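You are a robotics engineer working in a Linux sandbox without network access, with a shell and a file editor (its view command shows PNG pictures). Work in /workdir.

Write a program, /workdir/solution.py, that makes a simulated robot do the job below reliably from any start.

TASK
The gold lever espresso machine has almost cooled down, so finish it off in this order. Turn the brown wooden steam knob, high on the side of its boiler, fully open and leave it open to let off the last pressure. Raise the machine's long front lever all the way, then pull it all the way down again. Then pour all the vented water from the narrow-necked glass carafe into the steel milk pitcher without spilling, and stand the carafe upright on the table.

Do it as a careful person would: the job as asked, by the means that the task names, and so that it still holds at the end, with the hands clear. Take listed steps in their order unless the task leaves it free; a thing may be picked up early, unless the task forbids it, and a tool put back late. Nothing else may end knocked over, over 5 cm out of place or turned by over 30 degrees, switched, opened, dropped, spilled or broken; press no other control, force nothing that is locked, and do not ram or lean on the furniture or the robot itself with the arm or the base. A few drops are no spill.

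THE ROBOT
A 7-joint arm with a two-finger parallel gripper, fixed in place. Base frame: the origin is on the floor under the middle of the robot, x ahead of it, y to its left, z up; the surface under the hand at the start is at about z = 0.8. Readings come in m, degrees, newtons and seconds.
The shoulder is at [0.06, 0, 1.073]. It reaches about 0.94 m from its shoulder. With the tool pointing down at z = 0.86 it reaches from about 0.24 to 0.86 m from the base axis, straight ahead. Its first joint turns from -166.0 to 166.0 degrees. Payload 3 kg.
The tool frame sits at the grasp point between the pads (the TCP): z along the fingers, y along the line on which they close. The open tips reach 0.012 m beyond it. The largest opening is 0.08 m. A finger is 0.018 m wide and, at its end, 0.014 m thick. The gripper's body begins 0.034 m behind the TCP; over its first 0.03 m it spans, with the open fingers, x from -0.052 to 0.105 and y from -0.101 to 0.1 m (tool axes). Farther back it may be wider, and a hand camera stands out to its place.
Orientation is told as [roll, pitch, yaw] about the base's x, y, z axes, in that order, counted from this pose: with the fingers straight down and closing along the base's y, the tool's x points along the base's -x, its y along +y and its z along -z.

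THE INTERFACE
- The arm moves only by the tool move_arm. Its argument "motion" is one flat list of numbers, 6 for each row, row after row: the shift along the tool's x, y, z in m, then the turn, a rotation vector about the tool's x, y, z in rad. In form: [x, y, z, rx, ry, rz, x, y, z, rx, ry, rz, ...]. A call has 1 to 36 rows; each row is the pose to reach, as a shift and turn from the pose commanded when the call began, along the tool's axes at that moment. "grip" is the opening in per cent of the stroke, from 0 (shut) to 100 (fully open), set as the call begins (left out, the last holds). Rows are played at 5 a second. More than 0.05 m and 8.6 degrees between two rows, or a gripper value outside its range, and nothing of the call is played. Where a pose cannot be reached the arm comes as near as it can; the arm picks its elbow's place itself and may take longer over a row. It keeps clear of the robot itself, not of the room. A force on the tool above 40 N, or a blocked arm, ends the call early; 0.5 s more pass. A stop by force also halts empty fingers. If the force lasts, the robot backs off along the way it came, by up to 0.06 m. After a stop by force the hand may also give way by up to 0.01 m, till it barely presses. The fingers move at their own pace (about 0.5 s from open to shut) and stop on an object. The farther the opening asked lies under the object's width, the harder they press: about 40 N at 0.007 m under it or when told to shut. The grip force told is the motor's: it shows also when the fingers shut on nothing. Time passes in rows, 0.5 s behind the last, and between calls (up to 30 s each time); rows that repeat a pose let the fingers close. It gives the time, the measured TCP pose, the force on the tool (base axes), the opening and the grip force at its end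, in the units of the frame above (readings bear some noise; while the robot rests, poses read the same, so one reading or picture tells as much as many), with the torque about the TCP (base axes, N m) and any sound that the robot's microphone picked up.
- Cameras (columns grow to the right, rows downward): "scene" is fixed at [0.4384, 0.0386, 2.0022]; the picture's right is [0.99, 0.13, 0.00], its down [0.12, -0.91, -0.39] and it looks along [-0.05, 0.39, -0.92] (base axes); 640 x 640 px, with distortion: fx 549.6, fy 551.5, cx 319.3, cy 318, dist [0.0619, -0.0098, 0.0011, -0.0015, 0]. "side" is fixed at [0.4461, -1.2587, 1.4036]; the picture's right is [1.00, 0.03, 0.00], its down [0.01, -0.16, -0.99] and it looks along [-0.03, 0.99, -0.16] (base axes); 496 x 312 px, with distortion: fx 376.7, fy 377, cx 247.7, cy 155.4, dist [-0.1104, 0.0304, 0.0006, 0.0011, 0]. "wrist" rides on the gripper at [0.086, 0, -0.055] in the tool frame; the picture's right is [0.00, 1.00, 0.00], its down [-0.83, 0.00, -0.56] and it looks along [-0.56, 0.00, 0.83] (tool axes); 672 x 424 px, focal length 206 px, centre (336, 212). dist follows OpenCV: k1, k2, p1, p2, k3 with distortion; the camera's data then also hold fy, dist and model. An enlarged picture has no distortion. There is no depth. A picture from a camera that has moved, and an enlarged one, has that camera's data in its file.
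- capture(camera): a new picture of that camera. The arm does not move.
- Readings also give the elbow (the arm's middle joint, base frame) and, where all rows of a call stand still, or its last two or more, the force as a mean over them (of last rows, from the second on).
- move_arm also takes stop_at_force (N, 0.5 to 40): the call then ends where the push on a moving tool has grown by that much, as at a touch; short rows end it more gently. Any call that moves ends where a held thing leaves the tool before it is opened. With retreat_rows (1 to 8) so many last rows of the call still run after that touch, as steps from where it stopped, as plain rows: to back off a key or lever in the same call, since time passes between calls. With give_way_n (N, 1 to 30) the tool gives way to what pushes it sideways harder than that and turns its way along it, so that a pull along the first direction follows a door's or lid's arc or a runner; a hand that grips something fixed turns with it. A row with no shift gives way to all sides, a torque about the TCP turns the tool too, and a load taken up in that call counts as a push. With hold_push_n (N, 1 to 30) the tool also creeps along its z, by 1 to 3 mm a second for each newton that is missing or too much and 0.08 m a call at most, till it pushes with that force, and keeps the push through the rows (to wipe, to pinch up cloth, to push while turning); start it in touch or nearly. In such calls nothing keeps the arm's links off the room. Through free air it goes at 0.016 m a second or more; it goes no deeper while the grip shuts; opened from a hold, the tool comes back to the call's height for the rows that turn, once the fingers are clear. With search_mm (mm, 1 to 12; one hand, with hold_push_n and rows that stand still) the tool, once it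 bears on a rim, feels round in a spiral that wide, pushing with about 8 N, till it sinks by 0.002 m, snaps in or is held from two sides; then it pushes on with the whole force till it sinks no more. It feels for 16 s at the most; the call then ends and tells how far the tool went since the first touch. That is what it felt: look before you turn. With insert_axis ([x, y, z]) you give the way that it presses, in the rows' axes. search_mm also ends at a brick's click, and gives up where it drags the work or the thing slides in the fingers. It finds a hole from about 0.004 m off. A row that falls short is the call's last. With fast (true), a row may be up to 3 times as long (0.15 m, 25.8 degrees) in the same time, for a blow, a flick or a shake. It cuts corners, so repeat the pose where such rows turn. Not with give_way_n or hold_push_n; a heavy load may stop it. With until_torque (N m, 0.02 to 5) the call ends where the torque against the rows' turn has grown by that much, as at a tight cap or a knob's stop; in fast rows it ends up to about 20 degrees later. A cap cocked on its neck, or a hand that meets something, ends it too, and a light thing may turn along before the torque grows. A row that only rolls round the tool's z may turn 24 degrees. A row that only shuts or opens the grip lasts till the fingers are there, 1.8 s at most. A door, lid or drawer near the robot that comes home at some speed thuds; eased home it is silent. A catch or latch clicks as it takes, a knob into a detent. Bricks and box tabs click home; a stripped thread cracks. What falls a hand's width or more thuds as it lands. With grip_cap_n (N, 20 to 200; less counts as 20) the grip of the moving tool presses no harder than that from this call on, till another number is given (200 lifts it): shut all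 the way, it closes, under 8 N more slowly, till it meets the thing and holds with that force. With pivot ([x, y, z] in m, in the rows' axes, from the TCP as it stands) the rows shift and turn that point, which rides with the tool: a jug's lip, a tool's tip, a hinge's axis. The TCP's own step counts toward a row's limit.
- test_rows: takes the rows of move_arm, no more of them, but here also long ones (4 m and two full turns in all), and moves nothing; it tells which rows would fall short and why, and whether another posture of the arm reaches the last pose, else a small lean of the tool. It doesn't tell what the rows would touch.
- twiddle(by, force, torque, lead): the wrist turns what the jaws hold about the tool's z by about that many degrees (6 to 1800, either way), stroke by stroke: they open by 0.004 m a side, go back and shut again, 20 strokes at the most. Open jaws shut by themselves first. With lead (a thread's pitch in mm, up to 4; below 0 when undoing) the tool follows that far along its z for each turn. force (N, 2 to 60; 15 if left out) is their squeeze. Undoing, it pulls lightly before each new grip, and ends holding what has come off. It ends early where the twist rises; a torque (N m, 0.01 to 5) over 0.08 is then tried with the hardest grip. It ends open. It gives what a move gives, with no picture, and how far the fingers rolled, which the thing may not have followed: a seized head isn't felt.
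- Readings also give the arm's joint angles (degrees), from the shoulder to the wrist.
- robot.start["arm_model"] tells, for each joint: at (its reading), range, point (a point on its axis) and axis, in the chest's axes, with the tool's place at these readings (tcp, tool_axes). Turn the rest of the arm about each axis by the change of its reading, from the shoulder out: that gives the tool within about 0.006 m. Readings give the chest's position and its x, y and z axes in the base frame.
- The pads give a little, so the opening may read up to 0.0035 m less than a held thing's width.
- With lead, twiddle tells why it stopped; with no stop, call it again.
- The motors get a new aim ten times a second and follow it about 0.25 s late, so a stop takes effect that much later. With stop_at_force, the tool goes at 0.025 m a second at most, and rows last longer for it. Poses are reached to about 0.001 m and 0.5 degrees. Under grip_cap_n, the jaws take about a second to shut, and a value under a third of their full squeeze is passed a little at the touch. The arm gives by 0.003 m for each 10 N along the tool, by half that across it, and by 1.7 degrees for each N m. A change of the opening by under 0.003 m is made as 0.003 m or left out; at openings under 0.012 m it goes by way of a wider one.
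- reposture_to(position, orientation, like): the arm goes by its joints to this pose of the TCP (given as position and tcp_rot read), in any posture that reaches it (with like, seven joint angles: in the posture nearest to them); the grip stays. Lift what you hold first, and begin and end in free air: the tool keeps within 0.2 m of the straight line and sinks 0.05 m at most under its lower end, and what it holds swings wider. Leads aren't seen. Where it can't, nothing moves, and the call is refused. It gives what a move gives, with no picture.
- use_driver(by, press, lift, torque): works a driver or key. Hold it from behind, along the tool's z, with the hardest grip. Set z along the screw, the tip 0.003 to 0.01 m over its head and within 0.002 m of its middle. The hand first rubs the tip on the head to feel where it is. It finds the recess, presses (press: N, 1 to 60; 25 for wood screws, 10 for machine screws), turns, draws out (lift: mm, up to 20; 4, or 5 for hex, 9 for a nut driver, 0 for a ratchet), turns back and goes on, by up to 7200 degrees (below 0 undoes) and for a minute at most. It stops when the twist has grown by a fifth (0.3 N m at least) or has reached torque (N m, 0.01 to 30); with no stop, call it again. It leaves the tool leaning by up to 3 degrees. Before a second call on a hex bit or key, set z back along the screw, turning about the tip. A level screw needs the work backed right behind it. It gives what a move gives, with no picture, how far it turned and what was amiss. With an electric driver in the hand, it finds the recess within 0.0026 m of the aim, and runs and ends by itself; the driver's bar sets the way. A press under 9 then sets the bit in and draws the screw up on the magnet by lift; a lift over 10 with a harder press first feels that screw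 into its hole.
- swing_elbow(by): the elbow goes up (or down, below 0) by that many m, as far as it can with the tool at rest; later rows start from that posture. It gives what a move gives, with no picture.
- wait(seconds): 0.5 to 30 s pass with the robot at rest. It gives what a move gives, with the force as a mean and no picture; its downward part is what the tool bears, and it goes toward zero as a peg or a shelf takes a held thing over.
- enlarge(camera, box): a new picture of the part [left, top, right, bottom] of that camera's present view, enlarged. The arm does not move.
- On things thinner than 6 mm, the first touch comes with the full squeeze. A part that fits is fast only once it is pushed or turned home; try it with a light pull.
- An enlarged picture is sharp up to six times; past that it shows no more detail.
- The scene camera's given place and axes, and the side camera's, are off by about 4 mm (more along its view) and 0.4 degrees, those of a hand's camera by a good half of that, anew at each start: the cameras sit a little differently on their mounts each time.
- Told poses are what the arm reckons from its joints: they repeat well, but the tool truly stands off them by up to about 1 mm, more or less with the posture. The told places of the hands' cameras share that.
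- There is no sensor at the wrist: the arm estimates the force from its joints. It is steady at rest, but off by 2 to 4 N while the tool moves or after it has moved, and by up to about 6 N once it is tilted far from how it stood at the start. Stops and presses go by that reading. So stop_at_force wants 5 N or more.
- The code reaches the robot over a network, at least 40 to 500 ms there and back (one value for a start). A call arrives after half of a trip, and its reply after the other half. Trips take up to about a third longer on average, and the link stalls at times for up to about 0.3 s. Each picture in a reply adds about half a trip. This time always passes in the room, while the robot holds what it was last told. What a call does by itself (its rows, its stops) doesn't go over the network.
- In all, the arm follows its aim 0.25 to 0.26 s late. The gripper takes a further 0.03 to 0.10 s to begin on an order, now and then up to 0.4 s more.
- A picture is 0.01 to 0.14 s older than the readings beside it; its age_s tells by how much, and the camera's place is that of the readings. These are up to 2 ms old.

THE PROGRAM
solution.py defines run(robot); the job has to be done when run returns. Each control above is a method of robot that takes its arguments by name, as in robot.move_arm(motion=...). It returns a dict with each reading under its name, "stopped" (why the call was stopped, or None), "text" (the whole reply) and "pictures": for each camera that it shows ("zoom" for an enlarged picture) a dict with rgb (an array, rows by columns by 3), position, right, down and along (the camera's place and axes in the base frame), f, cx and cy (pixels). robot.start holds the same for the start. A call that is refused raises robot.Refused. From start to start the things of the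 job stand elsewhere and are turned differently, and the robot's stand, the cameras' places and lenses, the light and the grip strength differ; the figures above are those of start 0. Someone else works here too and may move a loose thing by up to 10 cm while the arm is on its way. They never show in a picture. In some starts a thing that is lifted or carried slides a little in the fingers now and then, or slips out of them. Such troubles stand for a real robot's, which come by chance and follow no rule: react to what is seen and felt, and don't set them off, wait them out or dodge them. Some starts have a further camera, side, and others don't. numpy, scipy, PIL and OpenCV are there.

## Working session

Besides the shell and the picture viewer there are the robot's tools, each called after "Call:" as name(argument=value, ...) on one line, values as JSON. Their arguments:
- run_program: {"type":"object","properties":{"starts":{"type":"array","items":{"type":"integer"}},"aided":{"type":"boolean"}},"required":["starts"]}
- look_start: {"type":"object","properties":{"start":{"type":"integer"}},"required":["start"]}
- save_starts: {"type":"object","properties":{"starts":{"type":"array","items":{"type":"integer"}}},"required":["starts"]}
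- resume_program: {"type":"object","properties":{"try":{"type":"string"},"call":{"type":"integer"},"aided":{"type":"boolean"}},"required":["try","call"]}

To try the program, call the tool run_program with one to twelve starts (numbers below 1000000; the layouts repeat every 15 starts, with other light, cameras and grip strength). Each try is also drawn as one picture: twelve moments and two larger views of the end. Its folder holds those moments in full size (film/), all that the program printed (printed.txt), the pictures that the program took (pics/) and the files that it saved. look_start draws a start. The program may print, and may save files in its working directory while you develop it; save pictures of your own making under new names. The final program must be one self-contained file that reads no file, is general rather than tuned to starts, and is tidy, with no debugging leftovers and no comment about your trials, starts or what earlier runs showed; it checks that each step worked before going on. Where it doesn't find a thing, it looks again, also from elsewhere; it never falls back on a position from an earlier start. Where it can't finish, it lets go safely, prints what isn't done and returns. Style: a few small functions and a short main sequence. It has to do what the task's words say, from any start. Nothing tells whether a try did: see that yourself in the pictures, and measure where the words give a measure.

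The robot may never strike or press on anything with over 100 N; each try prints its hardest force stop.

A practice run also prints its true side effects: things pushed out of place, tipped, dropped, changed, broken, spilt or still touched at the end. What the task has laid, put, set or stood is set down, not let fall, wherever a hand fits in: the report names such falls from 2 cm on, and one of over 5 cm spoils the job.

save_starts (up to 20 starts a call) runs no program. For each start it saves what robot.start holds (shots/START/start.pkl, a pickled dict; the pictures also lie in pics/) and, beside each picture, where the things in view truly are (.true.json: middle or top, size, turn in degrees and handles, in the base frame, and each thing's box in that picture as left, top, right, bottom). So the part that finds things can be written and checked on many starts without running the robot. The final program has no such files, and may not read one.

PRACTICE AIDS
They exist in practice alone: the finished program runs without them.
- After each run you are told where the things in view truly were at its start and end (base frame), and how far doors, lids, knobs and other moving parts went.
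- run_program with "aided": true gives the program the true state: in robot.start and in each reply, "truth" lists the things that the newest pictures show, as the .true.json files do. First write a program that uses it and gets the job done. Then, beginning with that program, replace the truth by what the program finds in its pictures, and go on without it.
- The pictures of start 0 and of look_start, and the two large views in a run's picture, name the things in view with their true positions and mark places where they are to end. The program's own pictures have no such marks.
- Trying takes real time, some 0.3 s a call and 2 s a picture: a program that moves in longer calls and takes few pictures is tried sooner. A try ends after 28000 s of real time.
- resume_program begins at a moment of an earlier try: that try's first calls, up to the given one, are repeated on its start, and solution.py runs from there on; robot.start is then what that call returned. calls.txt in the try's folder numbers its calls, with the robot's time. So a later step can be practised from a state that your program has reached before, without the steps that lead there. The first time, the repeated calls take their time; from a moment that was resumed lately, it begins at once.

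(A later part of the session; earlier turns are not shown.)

View /workdir/dev/a.png

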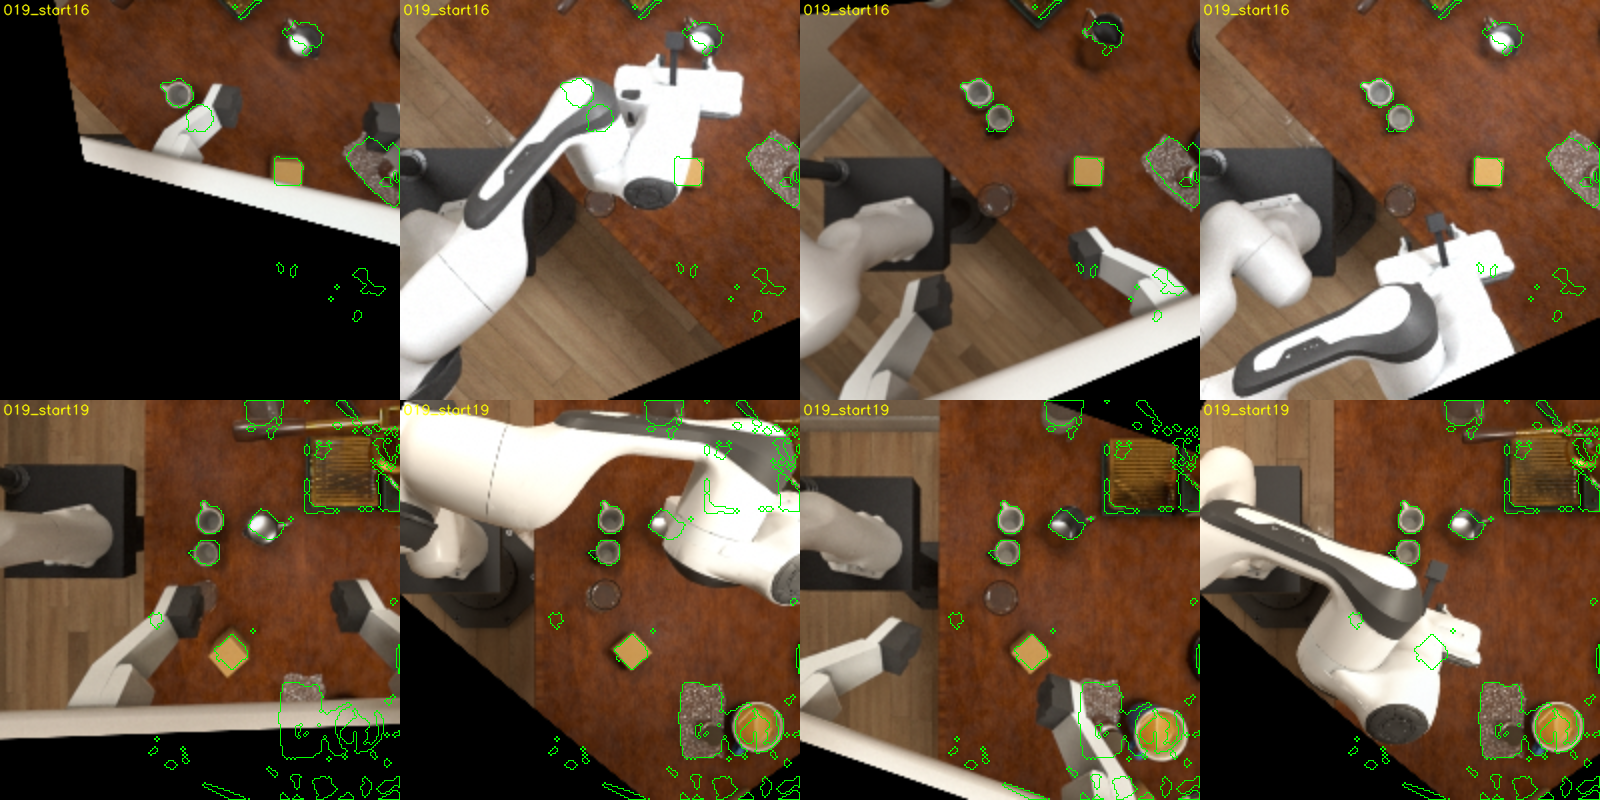

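```bash
cd /workdir && ls && cat build.sh && cat src/a_head.py src/b_vision.py
```

```text
build.sh
data
dev
old
pics
runs
shots
solution.py
src
start0
cd /workdir; cat src/a_head.py src/b_vision.py src/c_arm.py src/d_task.py "$@" > solution.py; python -m pyflakes solution.py 2>/dev/null; python -c "import ast;ast.parse(open('solution.py').read())"
"""Vent the lever espresso machine, work its lever, and pour the carafe into the milk pitcher.

Poses are 4 x 4 matrices in the base frame; lengths are in m and angles in degrees, joint angles in rad.
"""
import warnings
from collections import namedtuple

import cv2
import numpy as np
from scipy import ndimage
from scipy.spatial.transform import Rotation

X, Y, Z = np.eye(3)
TABLE, REACH, CELL = 0.8, 1.15, 0.005
TOOL_DOWN = np.diag([-1.0, 1.0, -1.0])
CAMERA_PLACE, CAMERA_SIGHT = np.array([0.086, 0, -0.055]), np.array([-0.563, 0, 0.8265])

# The machine in its own frame: origin on the table under the boiler, lever along -x, knob along -y.
# Its bulk is given as capsules: two ends and a radius.
MACHINE_TOP = 0.32
KNOB, KNOB_WIDTH, KNOB_TRAVEL, KNOB_LOBE = np.array([0, -0.121, 0.228]), 0.039, 120, 60
LEVER_PIVOT = np.array([-0.091, 0, 0.278])
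LEVER_DROOP, LEVER_TRAVEL, LEVER_HOLD, HANDLE_WIDTH = 8, 62, 0.297, 0.03
LEVER_BULK = [((-0.09, 0, 0.278), (-0.40, 0, 0.236), 0.018)]
KNOB_BULK = [((0, -0.05, 0.228), (0, -0.115, 0.228), 0.024),         # valve and knob
             ((-0.01, -0.08, 0.21), (-0.067, -0.138, 0.191), 0.008),  # steam wand
             ((-0.067, -0.138, 0.191), (-0.083, -0.148, 0.118), 0.006)]
BODY_BULK = [((0, 0, 0.03), (0, 0, 0.255), 0.064),                   # boiler
             ((-0.12, 0, 0.16), (-0.12, 0, 0.25), 0.045),            # group head
             ((-0.12, 0, 0.15), (-0.218, 0.117, 0.142), 0.014),      # portafilter
             ((-0.008, 0.097, 0.2), (-0.008, 0.097, 0.305), 0.035),  # gauge
             ((0.05, 0, -0.06), (-0.2, 0, -0.06), 0.14)]             # base and drip tray

# The vessels, each with its origin on the table under its axis. The carafe's bulk is given as balls.
CARAFE_RIM, CARAFE_BELLY, CARAFE_TOP, NECK, NECK_WIDTH = 0.0355, 0.042, 0.14, 0.106, 0.061
CARAFE_BULK = np.array(
    [(0, 0, z, r) for z, r in ((0.04, CARAFE_BELLY), (0.06, 0.04), (0.085, 0.035), (0.11, 0.03))]
    + [(r * np.cos(a), r * np.sin(a), z, s) for a in np.arange(12) * np.pi / 6
       for r, z, s in ((0.033, 0.137, 0.004), (0.027, 0.011, 0.012))])
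PITCHER_RIM, PITCHER_TOP, PITCHER_WITH_HANDLE = 0.0363, 0.095, 0.076
CLUTTER_TOP, CARRY_HEIGHT, LIP_GAP = 0.09, 0.15, 0.008

# The carafe's tilts on the way to a pour: from FIRST_LOOK on, the hand's camera shows the pitcher.
TILTS, FIRST_LOOK = np.array([0, 10, 20, 30, 40, 50, 58, 66, 74, 82, 90, 98, 107, 116, 125]), 5

# The robot's own column and post as capsules, and the hand as balls (x, y, z, radius) in the tool frame.
ROBOT_BULK = [((0.06, 0, 0.7), (0.06, 0, 1.09), 0.11), ((-0.16, 0.18, 0.7), (-0.16, 0.18, 1.6), 0.04)]
HAND_BULK = np.array(
    [(0, y, -0.055, 0.024) for y in np.linspace(-0.08, 0.08, 7)]
    + [(0, y, -0.088, 0.03) for y in (-0.07, 0, 0.075)]
    + [(0, s * y, z, 0.013) for s in (-1, 1) for y, z in ((0.036, 0.003), (0.046, -0.02))]
    + [(-0.038, 0, -0.063, 0.021), (0.092, 0, -0.066, 0.022), (0, -0.06, -0.128, 0.036)]
    + [(0, 0, z, 0.048) for z in (-0.14, -0.19, -0.24)])
NO_LOAD = np.zeros((0, 4))


class Trouble(Exception):
    """A step did not work."""


def require(holds, trouble):
    if not holds:
        raise Trouble(trouble)


# ---------------------------------------------------------------- geometry

def unit(v):
    return np.asarray(v, float) / np.linalg.norm(v, axis=-1, keepdims=True)


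def pose(place=(0, 0, 0), axes=np.eye(3)):
    place, axes = np.asarray(place, float), np.asarray(axes, float)
    out = np.zeros(np.broadcast_shapes(place.shape[:-1], axes.shape[:-2]) + (4, 4))
    out[..., :3, :3], out[..., :3, 3], out[..., 3, 3] = axes, place, 1
    return out


def turn(axis, degrees):
    vectors = np.multiply.outer(np.radians(degrees), unit(axis))
    return pose(axes=Rotation.from_rotvec(vectors.reshape(-1, 3)).as_matrix().reshape(vectors.shape + (3,)))


def facing(z, x):
    """The orientation with this z axis and its x axis as near as can be to x."""
    y = unit(np.cross(z, x))
    return pose(axes=np.column_stack([np.cross(y, unit(z)), y, unit(z)]))


def carried(frames, points):
    """Points given in a frame (or in each of many frames), in the base frame."""
    points = np.asarray(points, float)
    if points.ndim == 1:
        return frames[..., :3, :3] @ points + frames[..., :3, 3]
    return points @ np.swapaxes(frames[..., :3, :3], -1, -2) + frames[..., None, :3, 3]


def within(frame, points):
    """Points given in the base frame, in another frame."""
    return carried(np.linalg.inv(frame), points)


def distance(first, second):
    return np.linalg.norm(first[:3, 3] - second[:3, 3])


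def bearing(vectors):
    return np.degrees(np.arctan2(vectors[..., 1], vectors[..., 0]))


def line(start, end, step=0.04, angle=7.0):
    """Poses from just after start to end, at most step and angle apart."""
    spin = Rotation.from_matrix(end[:3, :3] @ start[:3, :3].T)
    count = max(1, int(np.ceil(max(distance(start, end) / step, np.degrees(spin.magnitude()) / angle))))
    parts = np.arange(1, count + 1)[:, None] / count
    axes = Rotation.from_rotvec(parts * spin.as_rotvec()).as_matrix() @ start[:3, :3]
    return list(pose(start[:3, 3] + parts * (end - start)[:3, 3], axes))


def table_grid(around, reach, step):
    steps = np.arange(-reach, reach, step)
    x, y = np.meshgrid(around[0] + steps, around[1] + steps)
    return np.stack([x, y, np.full_like(x, TABLE)], -1)


def capsule_gap(points, start, end, radius):
    start, span = np.asarray(start), np.subtract(end, start)
    along = np.clip((points - start) @ span / (span @ span), 0, 1)
    return np.linalg.norm(points - start - along[..., None] * span, axis=-1) - radius


def column_gap(aside, above):
    """Distance from an upright column, for points that far outside its outline and over its top."""
    return np.hypot(np.maximum(aside, 0), np.maximum(above, 0)) + np.minimum(np.maximum(aside, above), 0)


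# ---------------------------------------------------------------- pictures

class View:
    """A picture with its camera and a map of its edges' directions."""

    def __init__(self, camera, picture, offset):
        self.camera, self.picture, self.rgb, self.maps = camera, picture, picture["rgb"], {}
        self.axes = Rotation.from_matrix(np.transpose([picture[key] for key in ("right", "down", "along")])).as_matrix()
        self.eye = picture["position"] + offset

    def pixels(self, points):
        """Where points of the base frame show, as column + 1j * row."""
        x, y, z = np.moveaxis((points - self.eye) @ self.axes, -1, 0)
        flat = (x + 1j * y) / np.maximum(z, 1e-3)
        if "dist" in self.picture:
            k1, k2, p1, p2, _ = self.picture["dist"]
            square, skew = np.minimum(np.abs(flat) ** 2, 2), p2 + 1j * p1
            flat = flat * (1 + k1 * square + k2 * square ** 2 + 2 * (flat * skew.conjugate()).real) + skew * square
        column = self.picture["cx"] - 0.5 + self.picture["f"] * flat.real
        return column + 1j * (self.picture["cy"] - 0.5 + self.picture.get("fy", self.picture["f"]) * flat.imag)

    def shows(self, points):
        pixels, (rows, columns) = self.pixels(points), self.rgb.shape[:2]
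        return (pixels.real > 0) & (pixels.real < columns - 1) & (pixels.imag > 0) & (pixels.imag < rows - 1)

    def scale(self, point):
        """Pixels for each metre at a point."""
        return self.picture["f"] / max(0.02, (point - self.eye) @ self.axes[:, 2])

    def sifted(self, sift, point):
        """The same view with its picture passed through a sift, which is told how wide a thin line is at point."""
        width = 2 * int(np.ceil(min(0.0025 * self.scale(point), 12))) + 1
        rgb = sift(self.rgb, cv2.getStructuringElement(cv2.MORPH_ELLIPSE, (width, width)))
        return View(self.camera, dict(self.picture, position=self.eye, rgb=rgb), 0)

    def edges(self, blur):
        """For each pixel, its edge's doubled direction as a vector of length 0 (no edge) to 1."""
        if not self.maps:
            image = cv2.GaussianBlur(np.sqrt(self.rgb.astype(np.float32) + 8), (0, 0), 0.8)
            across, down = (cv2.Sobel(image, -1, *order, scale=1 / 8) for order in ((1, 0), (0, 1)))
            energy = (across ** 2 + down ** 2).sum(-1)
            doubled = np.stack([(down ** 2 - across ** 2).sum(-1), -2 * (across * down).sum(-1)], -1)
            self.maps["sharp"] = doubled / (energy + max(0.02, 12 * np.median(energy)))[..., None]
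        level = round(2 * np.log2(np.clip(blur, 0.7, 23)))
        if level not in self.maps:
            self.maps[level] = cv2.GaussianBlur(self.maps["sharp"], (0, 0), 2 ** (level / 2))
        return self.maps[level]

    def match(self, frames, outline, blur):
        """For each frame, how well an outline given in it lies on the edges (0 to 1), within blur pixels."""
        start, end = (self.pixels(carried(frames, outline[:, i])) for i in (0, 1))
        found, way = sample(self.edges(blur), (start + end) / 2), end - start + 1e-9
        return ((found[..., 0] + 1j * found[..., 1]) * way.conj() / way).real.mean(-1)


def sample(image, pixels):
    """An image's values at pixels; zero outside it."""
    flat = np.resize(pixels.astype(np.complex64).ravel(), (pixels.size // 1024 + 1, 1024))
    values = cv2.remap(image, flat.view(np.float32).reshape(-1, 1024, 2), None, cv2.INTER_LINEAR)
    return values.reshape((-1,) + image.shape[2:])[:pixels.size].reshape(pixels.shape + image.shape[2:])


def everything(rgb, _):
    return rgb


def dark_lines(rgb, brush):
    brightness = np.log(rgb[..., :2].sum(-1, dtype=np.float32) + 20)
    return np.dstack([200 * cv2.morphologyEx(brightness, cv2.MORPH_BLACKHAT, brush)] * 3)


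def grey_patches(rgb, brush):
    red, _, blue = cv2.split(cv2.GaussianBlur(rgb.astype(np.float32), (0, 0), 0.7) + 8)
    return np.dstack([255 * cv2.morphologyEx(np.minimum(blue / red, 1), cv2.MORPH_OPEN, brush)] * 3)


def fit(view, shape, guess, spread, blur):
    """The frame near guess in which a shape lies best on the view's edges, and how well it does.

    spread tells how far the guess may be off, along and about its own axes; blur is the first tolerance in m.
    """
    def frames(moves):
        moves = moves * spread
        return guess @ pose(moves[:, :3], Rotation.from_rotvec(moves[:, 3:], degrees=True).as_matrix())

    outline = shape(within(guess, view.eye))
    blur = blur * view.scale(carried(guess, outline.mean((0, 1))))
    random, best, cover = np.random.default_rng(0), np.zeros(6), np.diag(np.sign(spread))
    for step in range(14):
        moves = np.vstack([best, random.multivariate_normal(best, cover, 160 if step else 640)])
        scores = view.match(frames(moves), outline, blur * 0.75 ** step)
        order = np.argsort(-scores * (1 - 0.002 * (moves ** 2).sum(1)))[:20]
        best = moves[order[0]]
        cover = 0.15 * cover + 0.85 * (moves[order] - best).T @ (moves[order] - best) / len(order)
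    return frames(best[None])[0], scores[order[0]]


# ---------------------------------------------------------------- shapes
# A shape gives, for a camera's place in its frame, its outline as short pieces (pairs of points).

def pieces(corners, step=1.0):
    corners = np.asarray(corners, float)
    points = np.vstack([np.linspace(a, b, int(np.ceil(np.linalg.norm(b - a) / step)) + 1)[:-1]
                        for a, b in zip(corners, corners[1:])] + [corners[-1]])
    return np.stack([points[:-1], points[1:]], 1)


def ring(radius, height, count=40):
    """A level ring; radius is one number, or count + 1 of them from -180 to 180 degrees."""
    angles = np.linspace(-np.pi, np.pi, count + 1)
    return pieces(np.column_stack([radius * np.cos(angles), radius * np.sin(angles), np.full(count + 1, height)]))


def rod(start, end, radii, eye, step):
    """Both sides of a round rod."""
    ends = np.array([start, end], float)
    aside = np.outer(radii, unit(np.cross(ends[1] - ends[0], eye - ends[0])))
    return np.vstack([pieces(ends + aside, step), pieces(ends - aside, step)])


def finger_shape(_):
    """The open fingers and the palm's edge, in the tool frame."""
    edges = [[(8.8, 39.8, 8.7), (8.8, 54.5, 9.3), (8.8, 54.7, -5.6), (9.8, 66.2, -22.7), (10.5, 65.3, -33.9)],
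             [(8.8, 49.5, 9.3), (8.8, 49.1, -6.1), (-8.8, 49.1, -5.6), (-9.5, 56.3, -21.3)],
             [(8.8, 39.9, -6.1), (8.8, 49.1, -6.1), (9.8, 58, -22.7)], [(18, 0, -35.9), (18, 30, -35.9)]]
    finger = np.vstack([pieces(corners, 3) for corners in edges]) / 1000
    return np.vstack([finger, finger * (1, -1, 1)])


def lever_shape(eye):
    """The lever's rod and wooden handle, along -x from its pivot."""
    return np.vstack([rod((-0.11, 0, 0), (-0.214, 0, 0), (0.0055, 0.0055), eye, 0.01),
                      rod((-0.216, 0, 0), (-0.312, 0, 0), (0.0098, 0.0145), eye, 0.006)])


def machine_shape(eye):
    """The lowered lever, the drip tray's grate, the base, the boiler with its dome, and the valve."""
    lever = pose(LEVER_PIVOT) @ turn(Y, -LEVER_DROOP)
    grate = [(-0.068, -0.09, 0.033), (-0.242, -0.09, 0.029), (-0.242, 0.09, 0.029), (-0.068, 0.09, 0.033)]
    foot = [(-0.06, -0.098, 0.008), (-0.248, -0.098, 0.008), (-0.248, 0.098, 0.008), (-0.06, 0.098, 0.008)]
    return np.vstack([carried(lever, lever_shape(within(lever, eye)))[::2],
                      pieces(grate + grate[:1], 0.015), pieces(foot, 0.025), ring(0.058, 0.245, 24),
                      pieces([(0.06, -0.1, 0.04), (-0.05, -0.1, 0.04)], 0.02), ring(0.019, 0.308, 8),
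                      rod((0, 0, 0.06), (0, 0, 0.23), (0.055, 0.055), eye, 0.025),
                      rod((0, -0.06, 0.228), (0, -0.1, 0.228), (0.007, 0.007), eye, 0.01)])


def knob_shape(eye):
    """The six-lobed knob on its y axis: the inner edge of the flanks that show, and the outer edge of the rest."""
    edge = carried(turn(X, 90), ring(0.0197 + 0.0018 * np.cos(np.linspace(0, 12 * np.pi, 97)), 0, 96))
    shows = (np.cross(Y, edge[:, 1] - edge[:, 0]) * (eye - edge[:, 0])).sum(1) > 0
    return edge + np.where(shows, 0.008, -0.0057)[:, None, None] * Y


def carafe_shape(eye):
    """Both sides of the carafe's rounded rim, which shows as a dark line."""
    rim = ring(0.0347, CARAFE_TOP - 0.0005)
    aside = 0.0013 * unit(np.cross(rim[:, 1] - rim[:, 0], eye - rim.mean(1)))[:, None]
    return np.vstack([rim + aside, rim - aside])


def pitcher_shape(eye):
    """The pitcher's rim with its spout along x, and the top of its handle."""
    spout = 0.0105 * np.exp(-(np.linspace(-180, 180, 61) / 13.7) ** 2)
    return np.vstack([ring(PITCHER_RIM + spout, PITCHER_TOP, 60),
                      rod((-0.039, 0, 0.085), (-0.064, 0, 0.085), (0.0035, 0.0035), eye, 0.004)])


# A thing on the table: its shape, the sift that brings it out, the point and width to enlarge,
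# the steps of the search for it, and the least match that counts.
Thing = namedtuple("Thing", "name shape sift middle size step yaw_step least")
MACHINE = Thing("espresso machine", machine_shape, everything, (-0.17, 0, 0.15), 0.6, 0.02, 6, 0.33)
CARAFE = Thing("carafe", carafe_shape, dark_lines, CARAFE_TOP * Z, 0.16, 0.005, 360, 0.35)
PITCHER = Thing("milk pitcher", pitcher_shape, grey_patches, PITCHER_TOP * Z, 0.18, 0.006, 30, 0.6)
```

```bash
cd /workdir && cat src/c_arm.py
```

```text
# ---------------------------------------------------------------- the arm

class Arm:
    """The robot's controls in terms of poses, its cameras, and a model of its joints."""

    def __init__(self, robot):
        self.robot, self.reading, self.mount = robot, robot.start, np.zeros(3)
        self.aim = self.measured()
        model = robot.start["arm_model"]
        chest = pose(robot.start["chest position"], np.transpose(robot.start["chest axes"]))
        self.rest = np.radians(model["at"])
        self.low, self.high = np.radians(model["range"]).T
        self.points, self.axes = carried(chest, model["point"]), unit(model["axis"]) @ chest[:3, :3].T
        self.tool = chest @ pose(model["tcp"], Rotation.from_matrix(np.transpose(model["tool_axes"])).as_matrix())

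    def measured(self):
        axes = Rotation.from_euler("xyz", self.reading["tcp_rot"], degrees=True).as_matrix()
        return pose(self.reading["position"], axes @ TOOL_DOWN)

    def joints(self):
        return np.radians(self.reading["joint angles"])

    def play(self, poses, **options):
        """Play poses as rows; returns why they were stopped, or None."""
        for first in range(0, len(poses), 36):
            rows = np.linalg.inv(self.aim) @ np.array(poses[first:first + 36])
            motion = np.hstack([rows[:, :3, 3], Rotation.from_matrix(rows[:, :3, :3]).as_rotvec()])
            self.reading = self.robot.move_arm(motion=motion.ravel().tolist(), **options)
            if self.reading["stopped"]:
                self.aim = self.measured()
                return self.reading["stopped"]
            self.aim = self.aim @ rows[-1]
        return None

    def go(self, *waypoints, step=0.04, angle=7.0, **options):
        """Move through free air along straight lines, and make sure that the tool arrives."""
        if distance(self.aim, self.measured()) > 0.0015:
            self.aim = self.measured()
        poses = [self.aim]
        for waypoint in waypoints:
            poses += line(poses[-1], waypoint, step, angle)
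        stopped = self.play(poses[1:], **options)
        require(not stopped, f"the arm was stopped ({stopped})")
        require(distance(self.aim, self.measured()) < 0.012, "the arm fell short")

    def feel(self, poses):
        """Step through poses that lie close together until something pushes back; tells whether it did."""
        way, pushes = unit((poses[-1] - poses[0])[:3, 3]), []
        for goal in poses:
            stopped = self.play(line(self.aim, goal) + [goal] * 2)
            pushes.append(-way @ self.reading["ft_force"])
            if stopped or pushes[-1] - min(pushes) > 6:
                return True
        return False

    def grip(self, opening):
        """Set the opening in per cent and return the width that the fingers come to."""
        self.play([self.aim] * 5, grip=opening)
        return self.reading["width"]

    def holds(self, width):
        """Whether the fingers press on something of about that width."""
        return self.reading["finger_force"] > 10 and abs(self.reading["width"] - width) < 0.01

    def back_off(self, opening, length):
        """Open the fingers and draw the hand straight back."""
        self.grip(opening)
        self.aim = self.measured()
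        self.play(line(self.aim, self.aim @ pose(-length * Z), 0.02))

    def swing(self, goal):
        """Go to a posture along the straight line in joint space."""
        start = self.joints()
        count = int(np.ceil(np.abs(goal - start).max() / np.radians(60)))
        for posture in np.linspace(start, goal, count + 1)[1:]:
            tool = self.forward(posture[None])[0][0]
            with warnings.catch_warnings():
                warnings.simplefilter("ignore")  # in gimbal lock the angles are not unique, but still right
                angles = Rotation.from_matrix(tool[:3, :3] @ TOOL_DOWN).as_euler("xyz", degrees=True)
            self.reading = self.robot.reposture_to(position=tool[:3, 3].tolist(), orientation=angles.tolist(),
                                                   like=np.degrees(posture).tolist())
            self.aim = self.measured()
            require(not self.reading["stopped"], f"the arm was stopped ({self.reading['stopped']})")

    def view(self, camera, picture):
        return View(camera, picture, self.measured()[:3, :3] @ self.mount * (camera == "wrist"))

    def look(self, camera="wrist"):
        return self.view(camera, self.robot.capture(camera=camera)["pictures"][camera])

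    def zoom(self, view, point, size):
        """An enlarged view of a field that wide around a point."""
        limits, pixel = np.array(view.rgb.shape[1::-1]), view.pixels(point)
        half = min(size * view.scale(point), limits.min()) / 2
        middle = np.clip([pixel.real, pixel.imag], half, limits - half)
        box = np.concatenate([middle - half, middle + half]).round().astype(int).tolist()
        return self.view(view.camera, self.robot.enlarge(camera=view.camera, box=box)["pictures"]["zoom"])

    def calibrate(self):
        """Find how far the hand's camera sits off its told place, from where it shows the open fingers."""
        self.grip(100)
        self.mount = np.zeros(3)
        fingers, score = fit(self.look(), finger_shape, self.measured(), [0.003] * 3 + [0] * 3, 0.002)
        require(score > 0.35, "the hand's camera does not show the fingers")
        self.mount = -within(self.measured(), fingers[:3, 3])

    def forward(self, joints):
        """Tool poses, and the joints' points and axes, for many postures."""
        frame, points, axes = np.tile(np.eye(4), (len(joints), 1, 1)), [], []
        for point, axis, angles in zip(self.points, self.axes, np.degrees(joints - self.rest).T):
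            points.append(carried(frame, point))
            axes.append(frame[:, :3, :3] @ axis)
            frame = frame @ (pose(point) @ turn(axis, angles) @ pose(-point))
        return frame @ self.tool, np.stack(points, 1), np.stack(axes, 1)

    def inverse(self, joints, goals, rounds):
        """Postures that bring the tool toward goals with the least joint motion, and what is left over."""
        for _ in range(rounds):
            tool, points, axes = self.forward(joints)
            spin = Rotation.from_matrix(goals[..., :3, :3] @ tool[:, :3, :3].transpose(0, 2, 1)).as_rotvec()
            error = np.hstack([goals[..., :3, 3] - tool[:, :3, 3], 0.3 * spin])
            rates = np.concatenate([np.cross(axes, tool[:, None, :3, 3] - points), 0.3 * axes], 2)
            damped = rates.transpose(0, 2, 1) @ rates + 3e-4 * np.eye(6)
            step = (rates @ np.linalg.solve(damped, error[..., None]))[..., 0]
            step /= np.maximum(1, np.abs(step).max(1, keepdims=True) / 0.4)
            joints = np.clip(joints + step, self.low, self.high)
        return joints, np.linalg.norm(error, axis=1)

    def balls(self, joints, load=NO_LOAD):
        """Centres and radii of balls that cover the forearm, the hand and its load, for many postures."""
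        tool, points, axes = self.forward(joints)
        elbow, wrist, forearm, side = points[:, 3], points[:, 4], axes[:, 4], axes[:, 5]
        links = [elbow, wrist - 0.26 * forearm, wrist - 0.13 * forearm + 0.06 * side, wrist, wrist + 0.075 * side]
        hand = np.vstack([HAND_BULK, load])
        centres = np.concatenate([np.stack(links, 1), carried(tool, hand[:, :3])], 1)
        return centres, np.concatenate([[0.09, 0.065, 0.06, 0.055, 0.057], hand[:, 3]])


# ---------------------------------------------------------------- planning

class Room:
    """What the arm has to keep clear of. Until the machine is found, that is everything below its top."""

    def __init__(self, machine=None, bulk=()):
        self.floor = TABLE + (MACHINE_TOP if machine is None else 0)
        self.capsules = ROBOT_BULK + [(carried(machine, a), carried(machine, b), r) for a, b, r in bulk]
        self.pitcher = self.clutter = None

    def cost(self, centres, radii):
        """For each posture, how much its balls crowd things; from 50 on it is ruled out."""
        height = centres[..., 2] - self.floor
        gap = (np.min([capsule_gap(centres, *capsule) for capsule in self.capsules], 0) - radii).min(-1)
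        cost = shortfall(gap, 0.04) + 100 * (gap < 0.003) + 100 * shortfall((height - radii).min(-1), 0.025)
        if self.pitcher is not None:
            aside = np.linalg.norm(centres[..., :2] - self.pitcher[:2, 3], axis=-1) - PITCHER_WITH_HANDLE
            cost += 100 * shortfall((column_gap(aside, height - PITCHER_TOP) - radii).min(-1), 0.005)
        if self.clutter is not None:
            cells = np.clip(np.round((centres[..., :2] + REACH) / CELL).astype(int), 0, len(self.clutter) - 1)
            aside = self.clutter[cells[..., 1], cells[..., 0]]
            cost += shortfall((column_gap(aside, height - CLUTTER_TOP) - radii).min(-1), 0.02)
        return cost


def shortfall(value, wanted):
    return np.maximum(0, 1 - value / wanted) ** 2


def rehearse(arm, room, joints, paths, load=NO_LOAD):
    """Follow many paths in the model, each from its posture; returns their costs and last postures."""
    joints = np.array(np.broadcast_to(joints, (len(paths), 7)))
    worst, effort = np.zeros(len(paths)), np.zeros(len(paths))
    for goals in np.swapaxes(paths, 0, 1):
        live = np.flatnonzero(worst < 50)
        if not len(live):
            break
        reached, error = arm.inverse(joints[live], goals[live], 4)
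        margin = np.minimum(reached - arm.low, arm.high - reached).min(1)
        cost = room.cost(*arm.balls(reached, load)) + 5 * shortfall(margin, np.radians(15)) + 100 * (error > 0.002)
        worst[live] = np.maximum(worst[live], cost)
        effort[live] += 0.3 * ((reached - joints[live]) ** 2).sum(1)
        joints[live] = reached
    return np.where(worst < 50, worst + effort, np.inf), joints


def entries(arm, room, paths, tries):
    """Clear ways to get to the paths and follow them, best first: path number, first posture, cost, last posture."""
    which = np.repeat(np.arange(len(paths)), tries)
    seeds = np.random.default_rng(0).uniform(arm.low, arm.high, (len(which), 7))
    seeds[::3] = arm.joints() + 0.4 * (seeds[::3] - arm.joints())
    seeds[::tries] = arm.joints()
    first, error = arm.inverse(seeds, paths[which, 0], 30)
    cost, last = rehearse(arm, room, first, paths[which])
    way = first - arm.joints()
    crowding = [room.cost(*arm.balls(arm.joints() + part * way)) for part in np.linspace(0.1, 1, 12)]
    cost += np.max(crowding, 0) + 0.1 * np.linalg.norm(way, axis=1) + 100 * (error > 0.001)
    order = np.argsort(cost)[:np.sum(cost < 50)]
    require(len(order), "the arm finds no clear way")
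    return which[order], first[order], cost[order], last[order]


def begin(arm, room, paths):
    """Go to the start of the path that the arm can follow best, in the posture that suits it."""
    rise(arm)
    arm.swing(entries(arm, room, np.array(paths), 60)[1][0])


def rise(arm):
    """Take the hand straight up until it is above everything on the table."""
    centres, radii = arm.balls(arm.joints()[None])
    lowest = (centres[0, :, 2] - radii)[-len(HAND_BULK):].min()
    if lowest < TABLE + MACHINE_TOP:
        arm.play(line(arm.aim, pose((TABLE + MACHINE_TOP + 0.03 - lowest) * Z) @ arm.aim))


# ---------------------------------------------------------------- finding things

def candidates(view, thing, around, reach):
    """The likeliest frames of a thing that stands within reach of a place, best first."""
    places = table_grid(around, reach, thing.step).reshape(-1, 3)
    places = places[view.shows(places + thing.middle[2] * Z) & (np.linalg.norm((places - around)[:, :2], axis=1) < reach)]
    if not len(places):
        return
    outline, yaws = thing.shape(np.array([-0.3, 0, 1.2]))[::2], np.arange(0, 360, thing.yaw_step)
    middle = np.median(places, 0) + thing.middle[2] * Z
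    view, blur = view.sifted(thing.sift, middle), 0.35 * thing.step * view.scale(middle)
    scores = np.array([view.match(pose(places), carried(turn(Z, yaw), outline), blur) for yaw in yaws])
    for _ in range(4):
        yaw, place = np.unravel_index(scores.argmax(), scores.shape)
        yield pose(places[place]) @ turn(Z, yaws[yaw])
        scores[:, np.linalg.norm(places - places[place], axis=1) < 4 * thing.step] = -1


def spot(arm, view, thing, around=np.zeros(3), reach=REACH):
    """The thing's frame, if the view shows it within reach of a place and an enlarged picture bears that out."""
    spread = [0.6 * thing.step] * 2 + [0, 0, 0, thing.yaw_step % 360 / 2]
    for guess in candidates(view, thing, around, reach):
        middle = carried(guess, thing.middle)
        close = arm.zoom(view, middle, thing.size).sifted(thing.sift, middle)
        frame, score = fit(close, thing.shape, guess, spread, 0.35 * thing.step)
        if score > thing.least:
            return frame
    return None


def look_down(arm, room, target):
    """Bring the hand's camera high over a target, or as near to that as is easy, and look at it."""
    outward = unit(target * (1, 1, 0))
    eye = np.clip(target @ outward, 0.42, 0.6) * outward + (TABLE + 0.54) * Z
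    to_tool = facing(CAMERA_SIGHT, X).T @ pose(-CAMERA_PLACE)
    begin(arm, room, [[pose(eye) @ facing(target - eye, carried(turn(Z, roll), -outward)) @ to_tool]
                      for roll in range(0, 360, 45)])
    return arm.look()


def outlooks(arm, room):
    """Views of the table: the fixed camera's, then both cameras' with the hand at one place after another."""
    yield arm.look("scene")
    for swivel in (0, 40, -40, 80, -80):
        yield look_down(arm, room, carried(turn(Z, swivel), (0.65, 0, TABLE)))
        yield arm.look("scene")


def find(arm, room, thing):
    """A thing's frame, borne out by a look from above it, and both cameras' views with the hand there."""
    for view in outlooks(arm, room):
        rough = spot(arm, view, thing)
        if rough is not None:
            above = look_down(arm, room, carried(rough, thing.middle))
            frame = spot(arm, above, thing, rough[:3, 3], 0.13)
            if frame is not None:
                return frame, [above, arm.look("scene")]
    raise Trouble(f"the {thing.name} is nowhere to be seen")


def bare_table(view, cells, near):
    """Which cells show in the colour that the table has at the near ones."""
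    colours = np.log(sample(cv2.GaussianBlur(view.rgb, (0, 0), 0.8), view.pixels(cells)) + 10.0)
    shows = view.shows(cells)
    reddish = shows & near & (colours[..., 0] - colours[..., 1] > 0.4)
    if not reddish.any():
        return reddish
    off = colours - np.median(colours[reddish], 0)
    brighter = off.mean(-1)
    return shows & (np.linalg.norm(off - brighter[..., None], axis=-1) < 0.2) & (np.abs(brighter) < 0.7)


def clutter_map(views, carafe):
    """For each cell of the table, how far it is to the nearest thing but the carafe that may be in the hand's way."""
    cells = table_grid((0, 0), REACH, CELL) + 0.045 * Z
    aside = np.linalg.norm(cells[..., :2] - carafe[:2, 3], axis=-1)
    bare = np.any([bare_table(view, cells, aside < 0.3) for view in views], 0) | (aside < CARAFE_BELLY + 0.008)
    parts, _ = ndimage.label(ndimage.binary_opening(bare, iterations=2))
    table = parts == np.bincount(parts[parts > 0]).argmax()
    hull = cv2.convexHull(np.argwhere(table)[:, ::-1].astype(np.int32))
    inside = ndimage.binary_erosion(cv2.fillConvexPoly(np.zeros(bare.shape, np.uint8), hull, 1), iterations=2)
    return CELL * ndimage.distance_transform_edt(~ndimage.binary_opening(inside & ~bare))
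```

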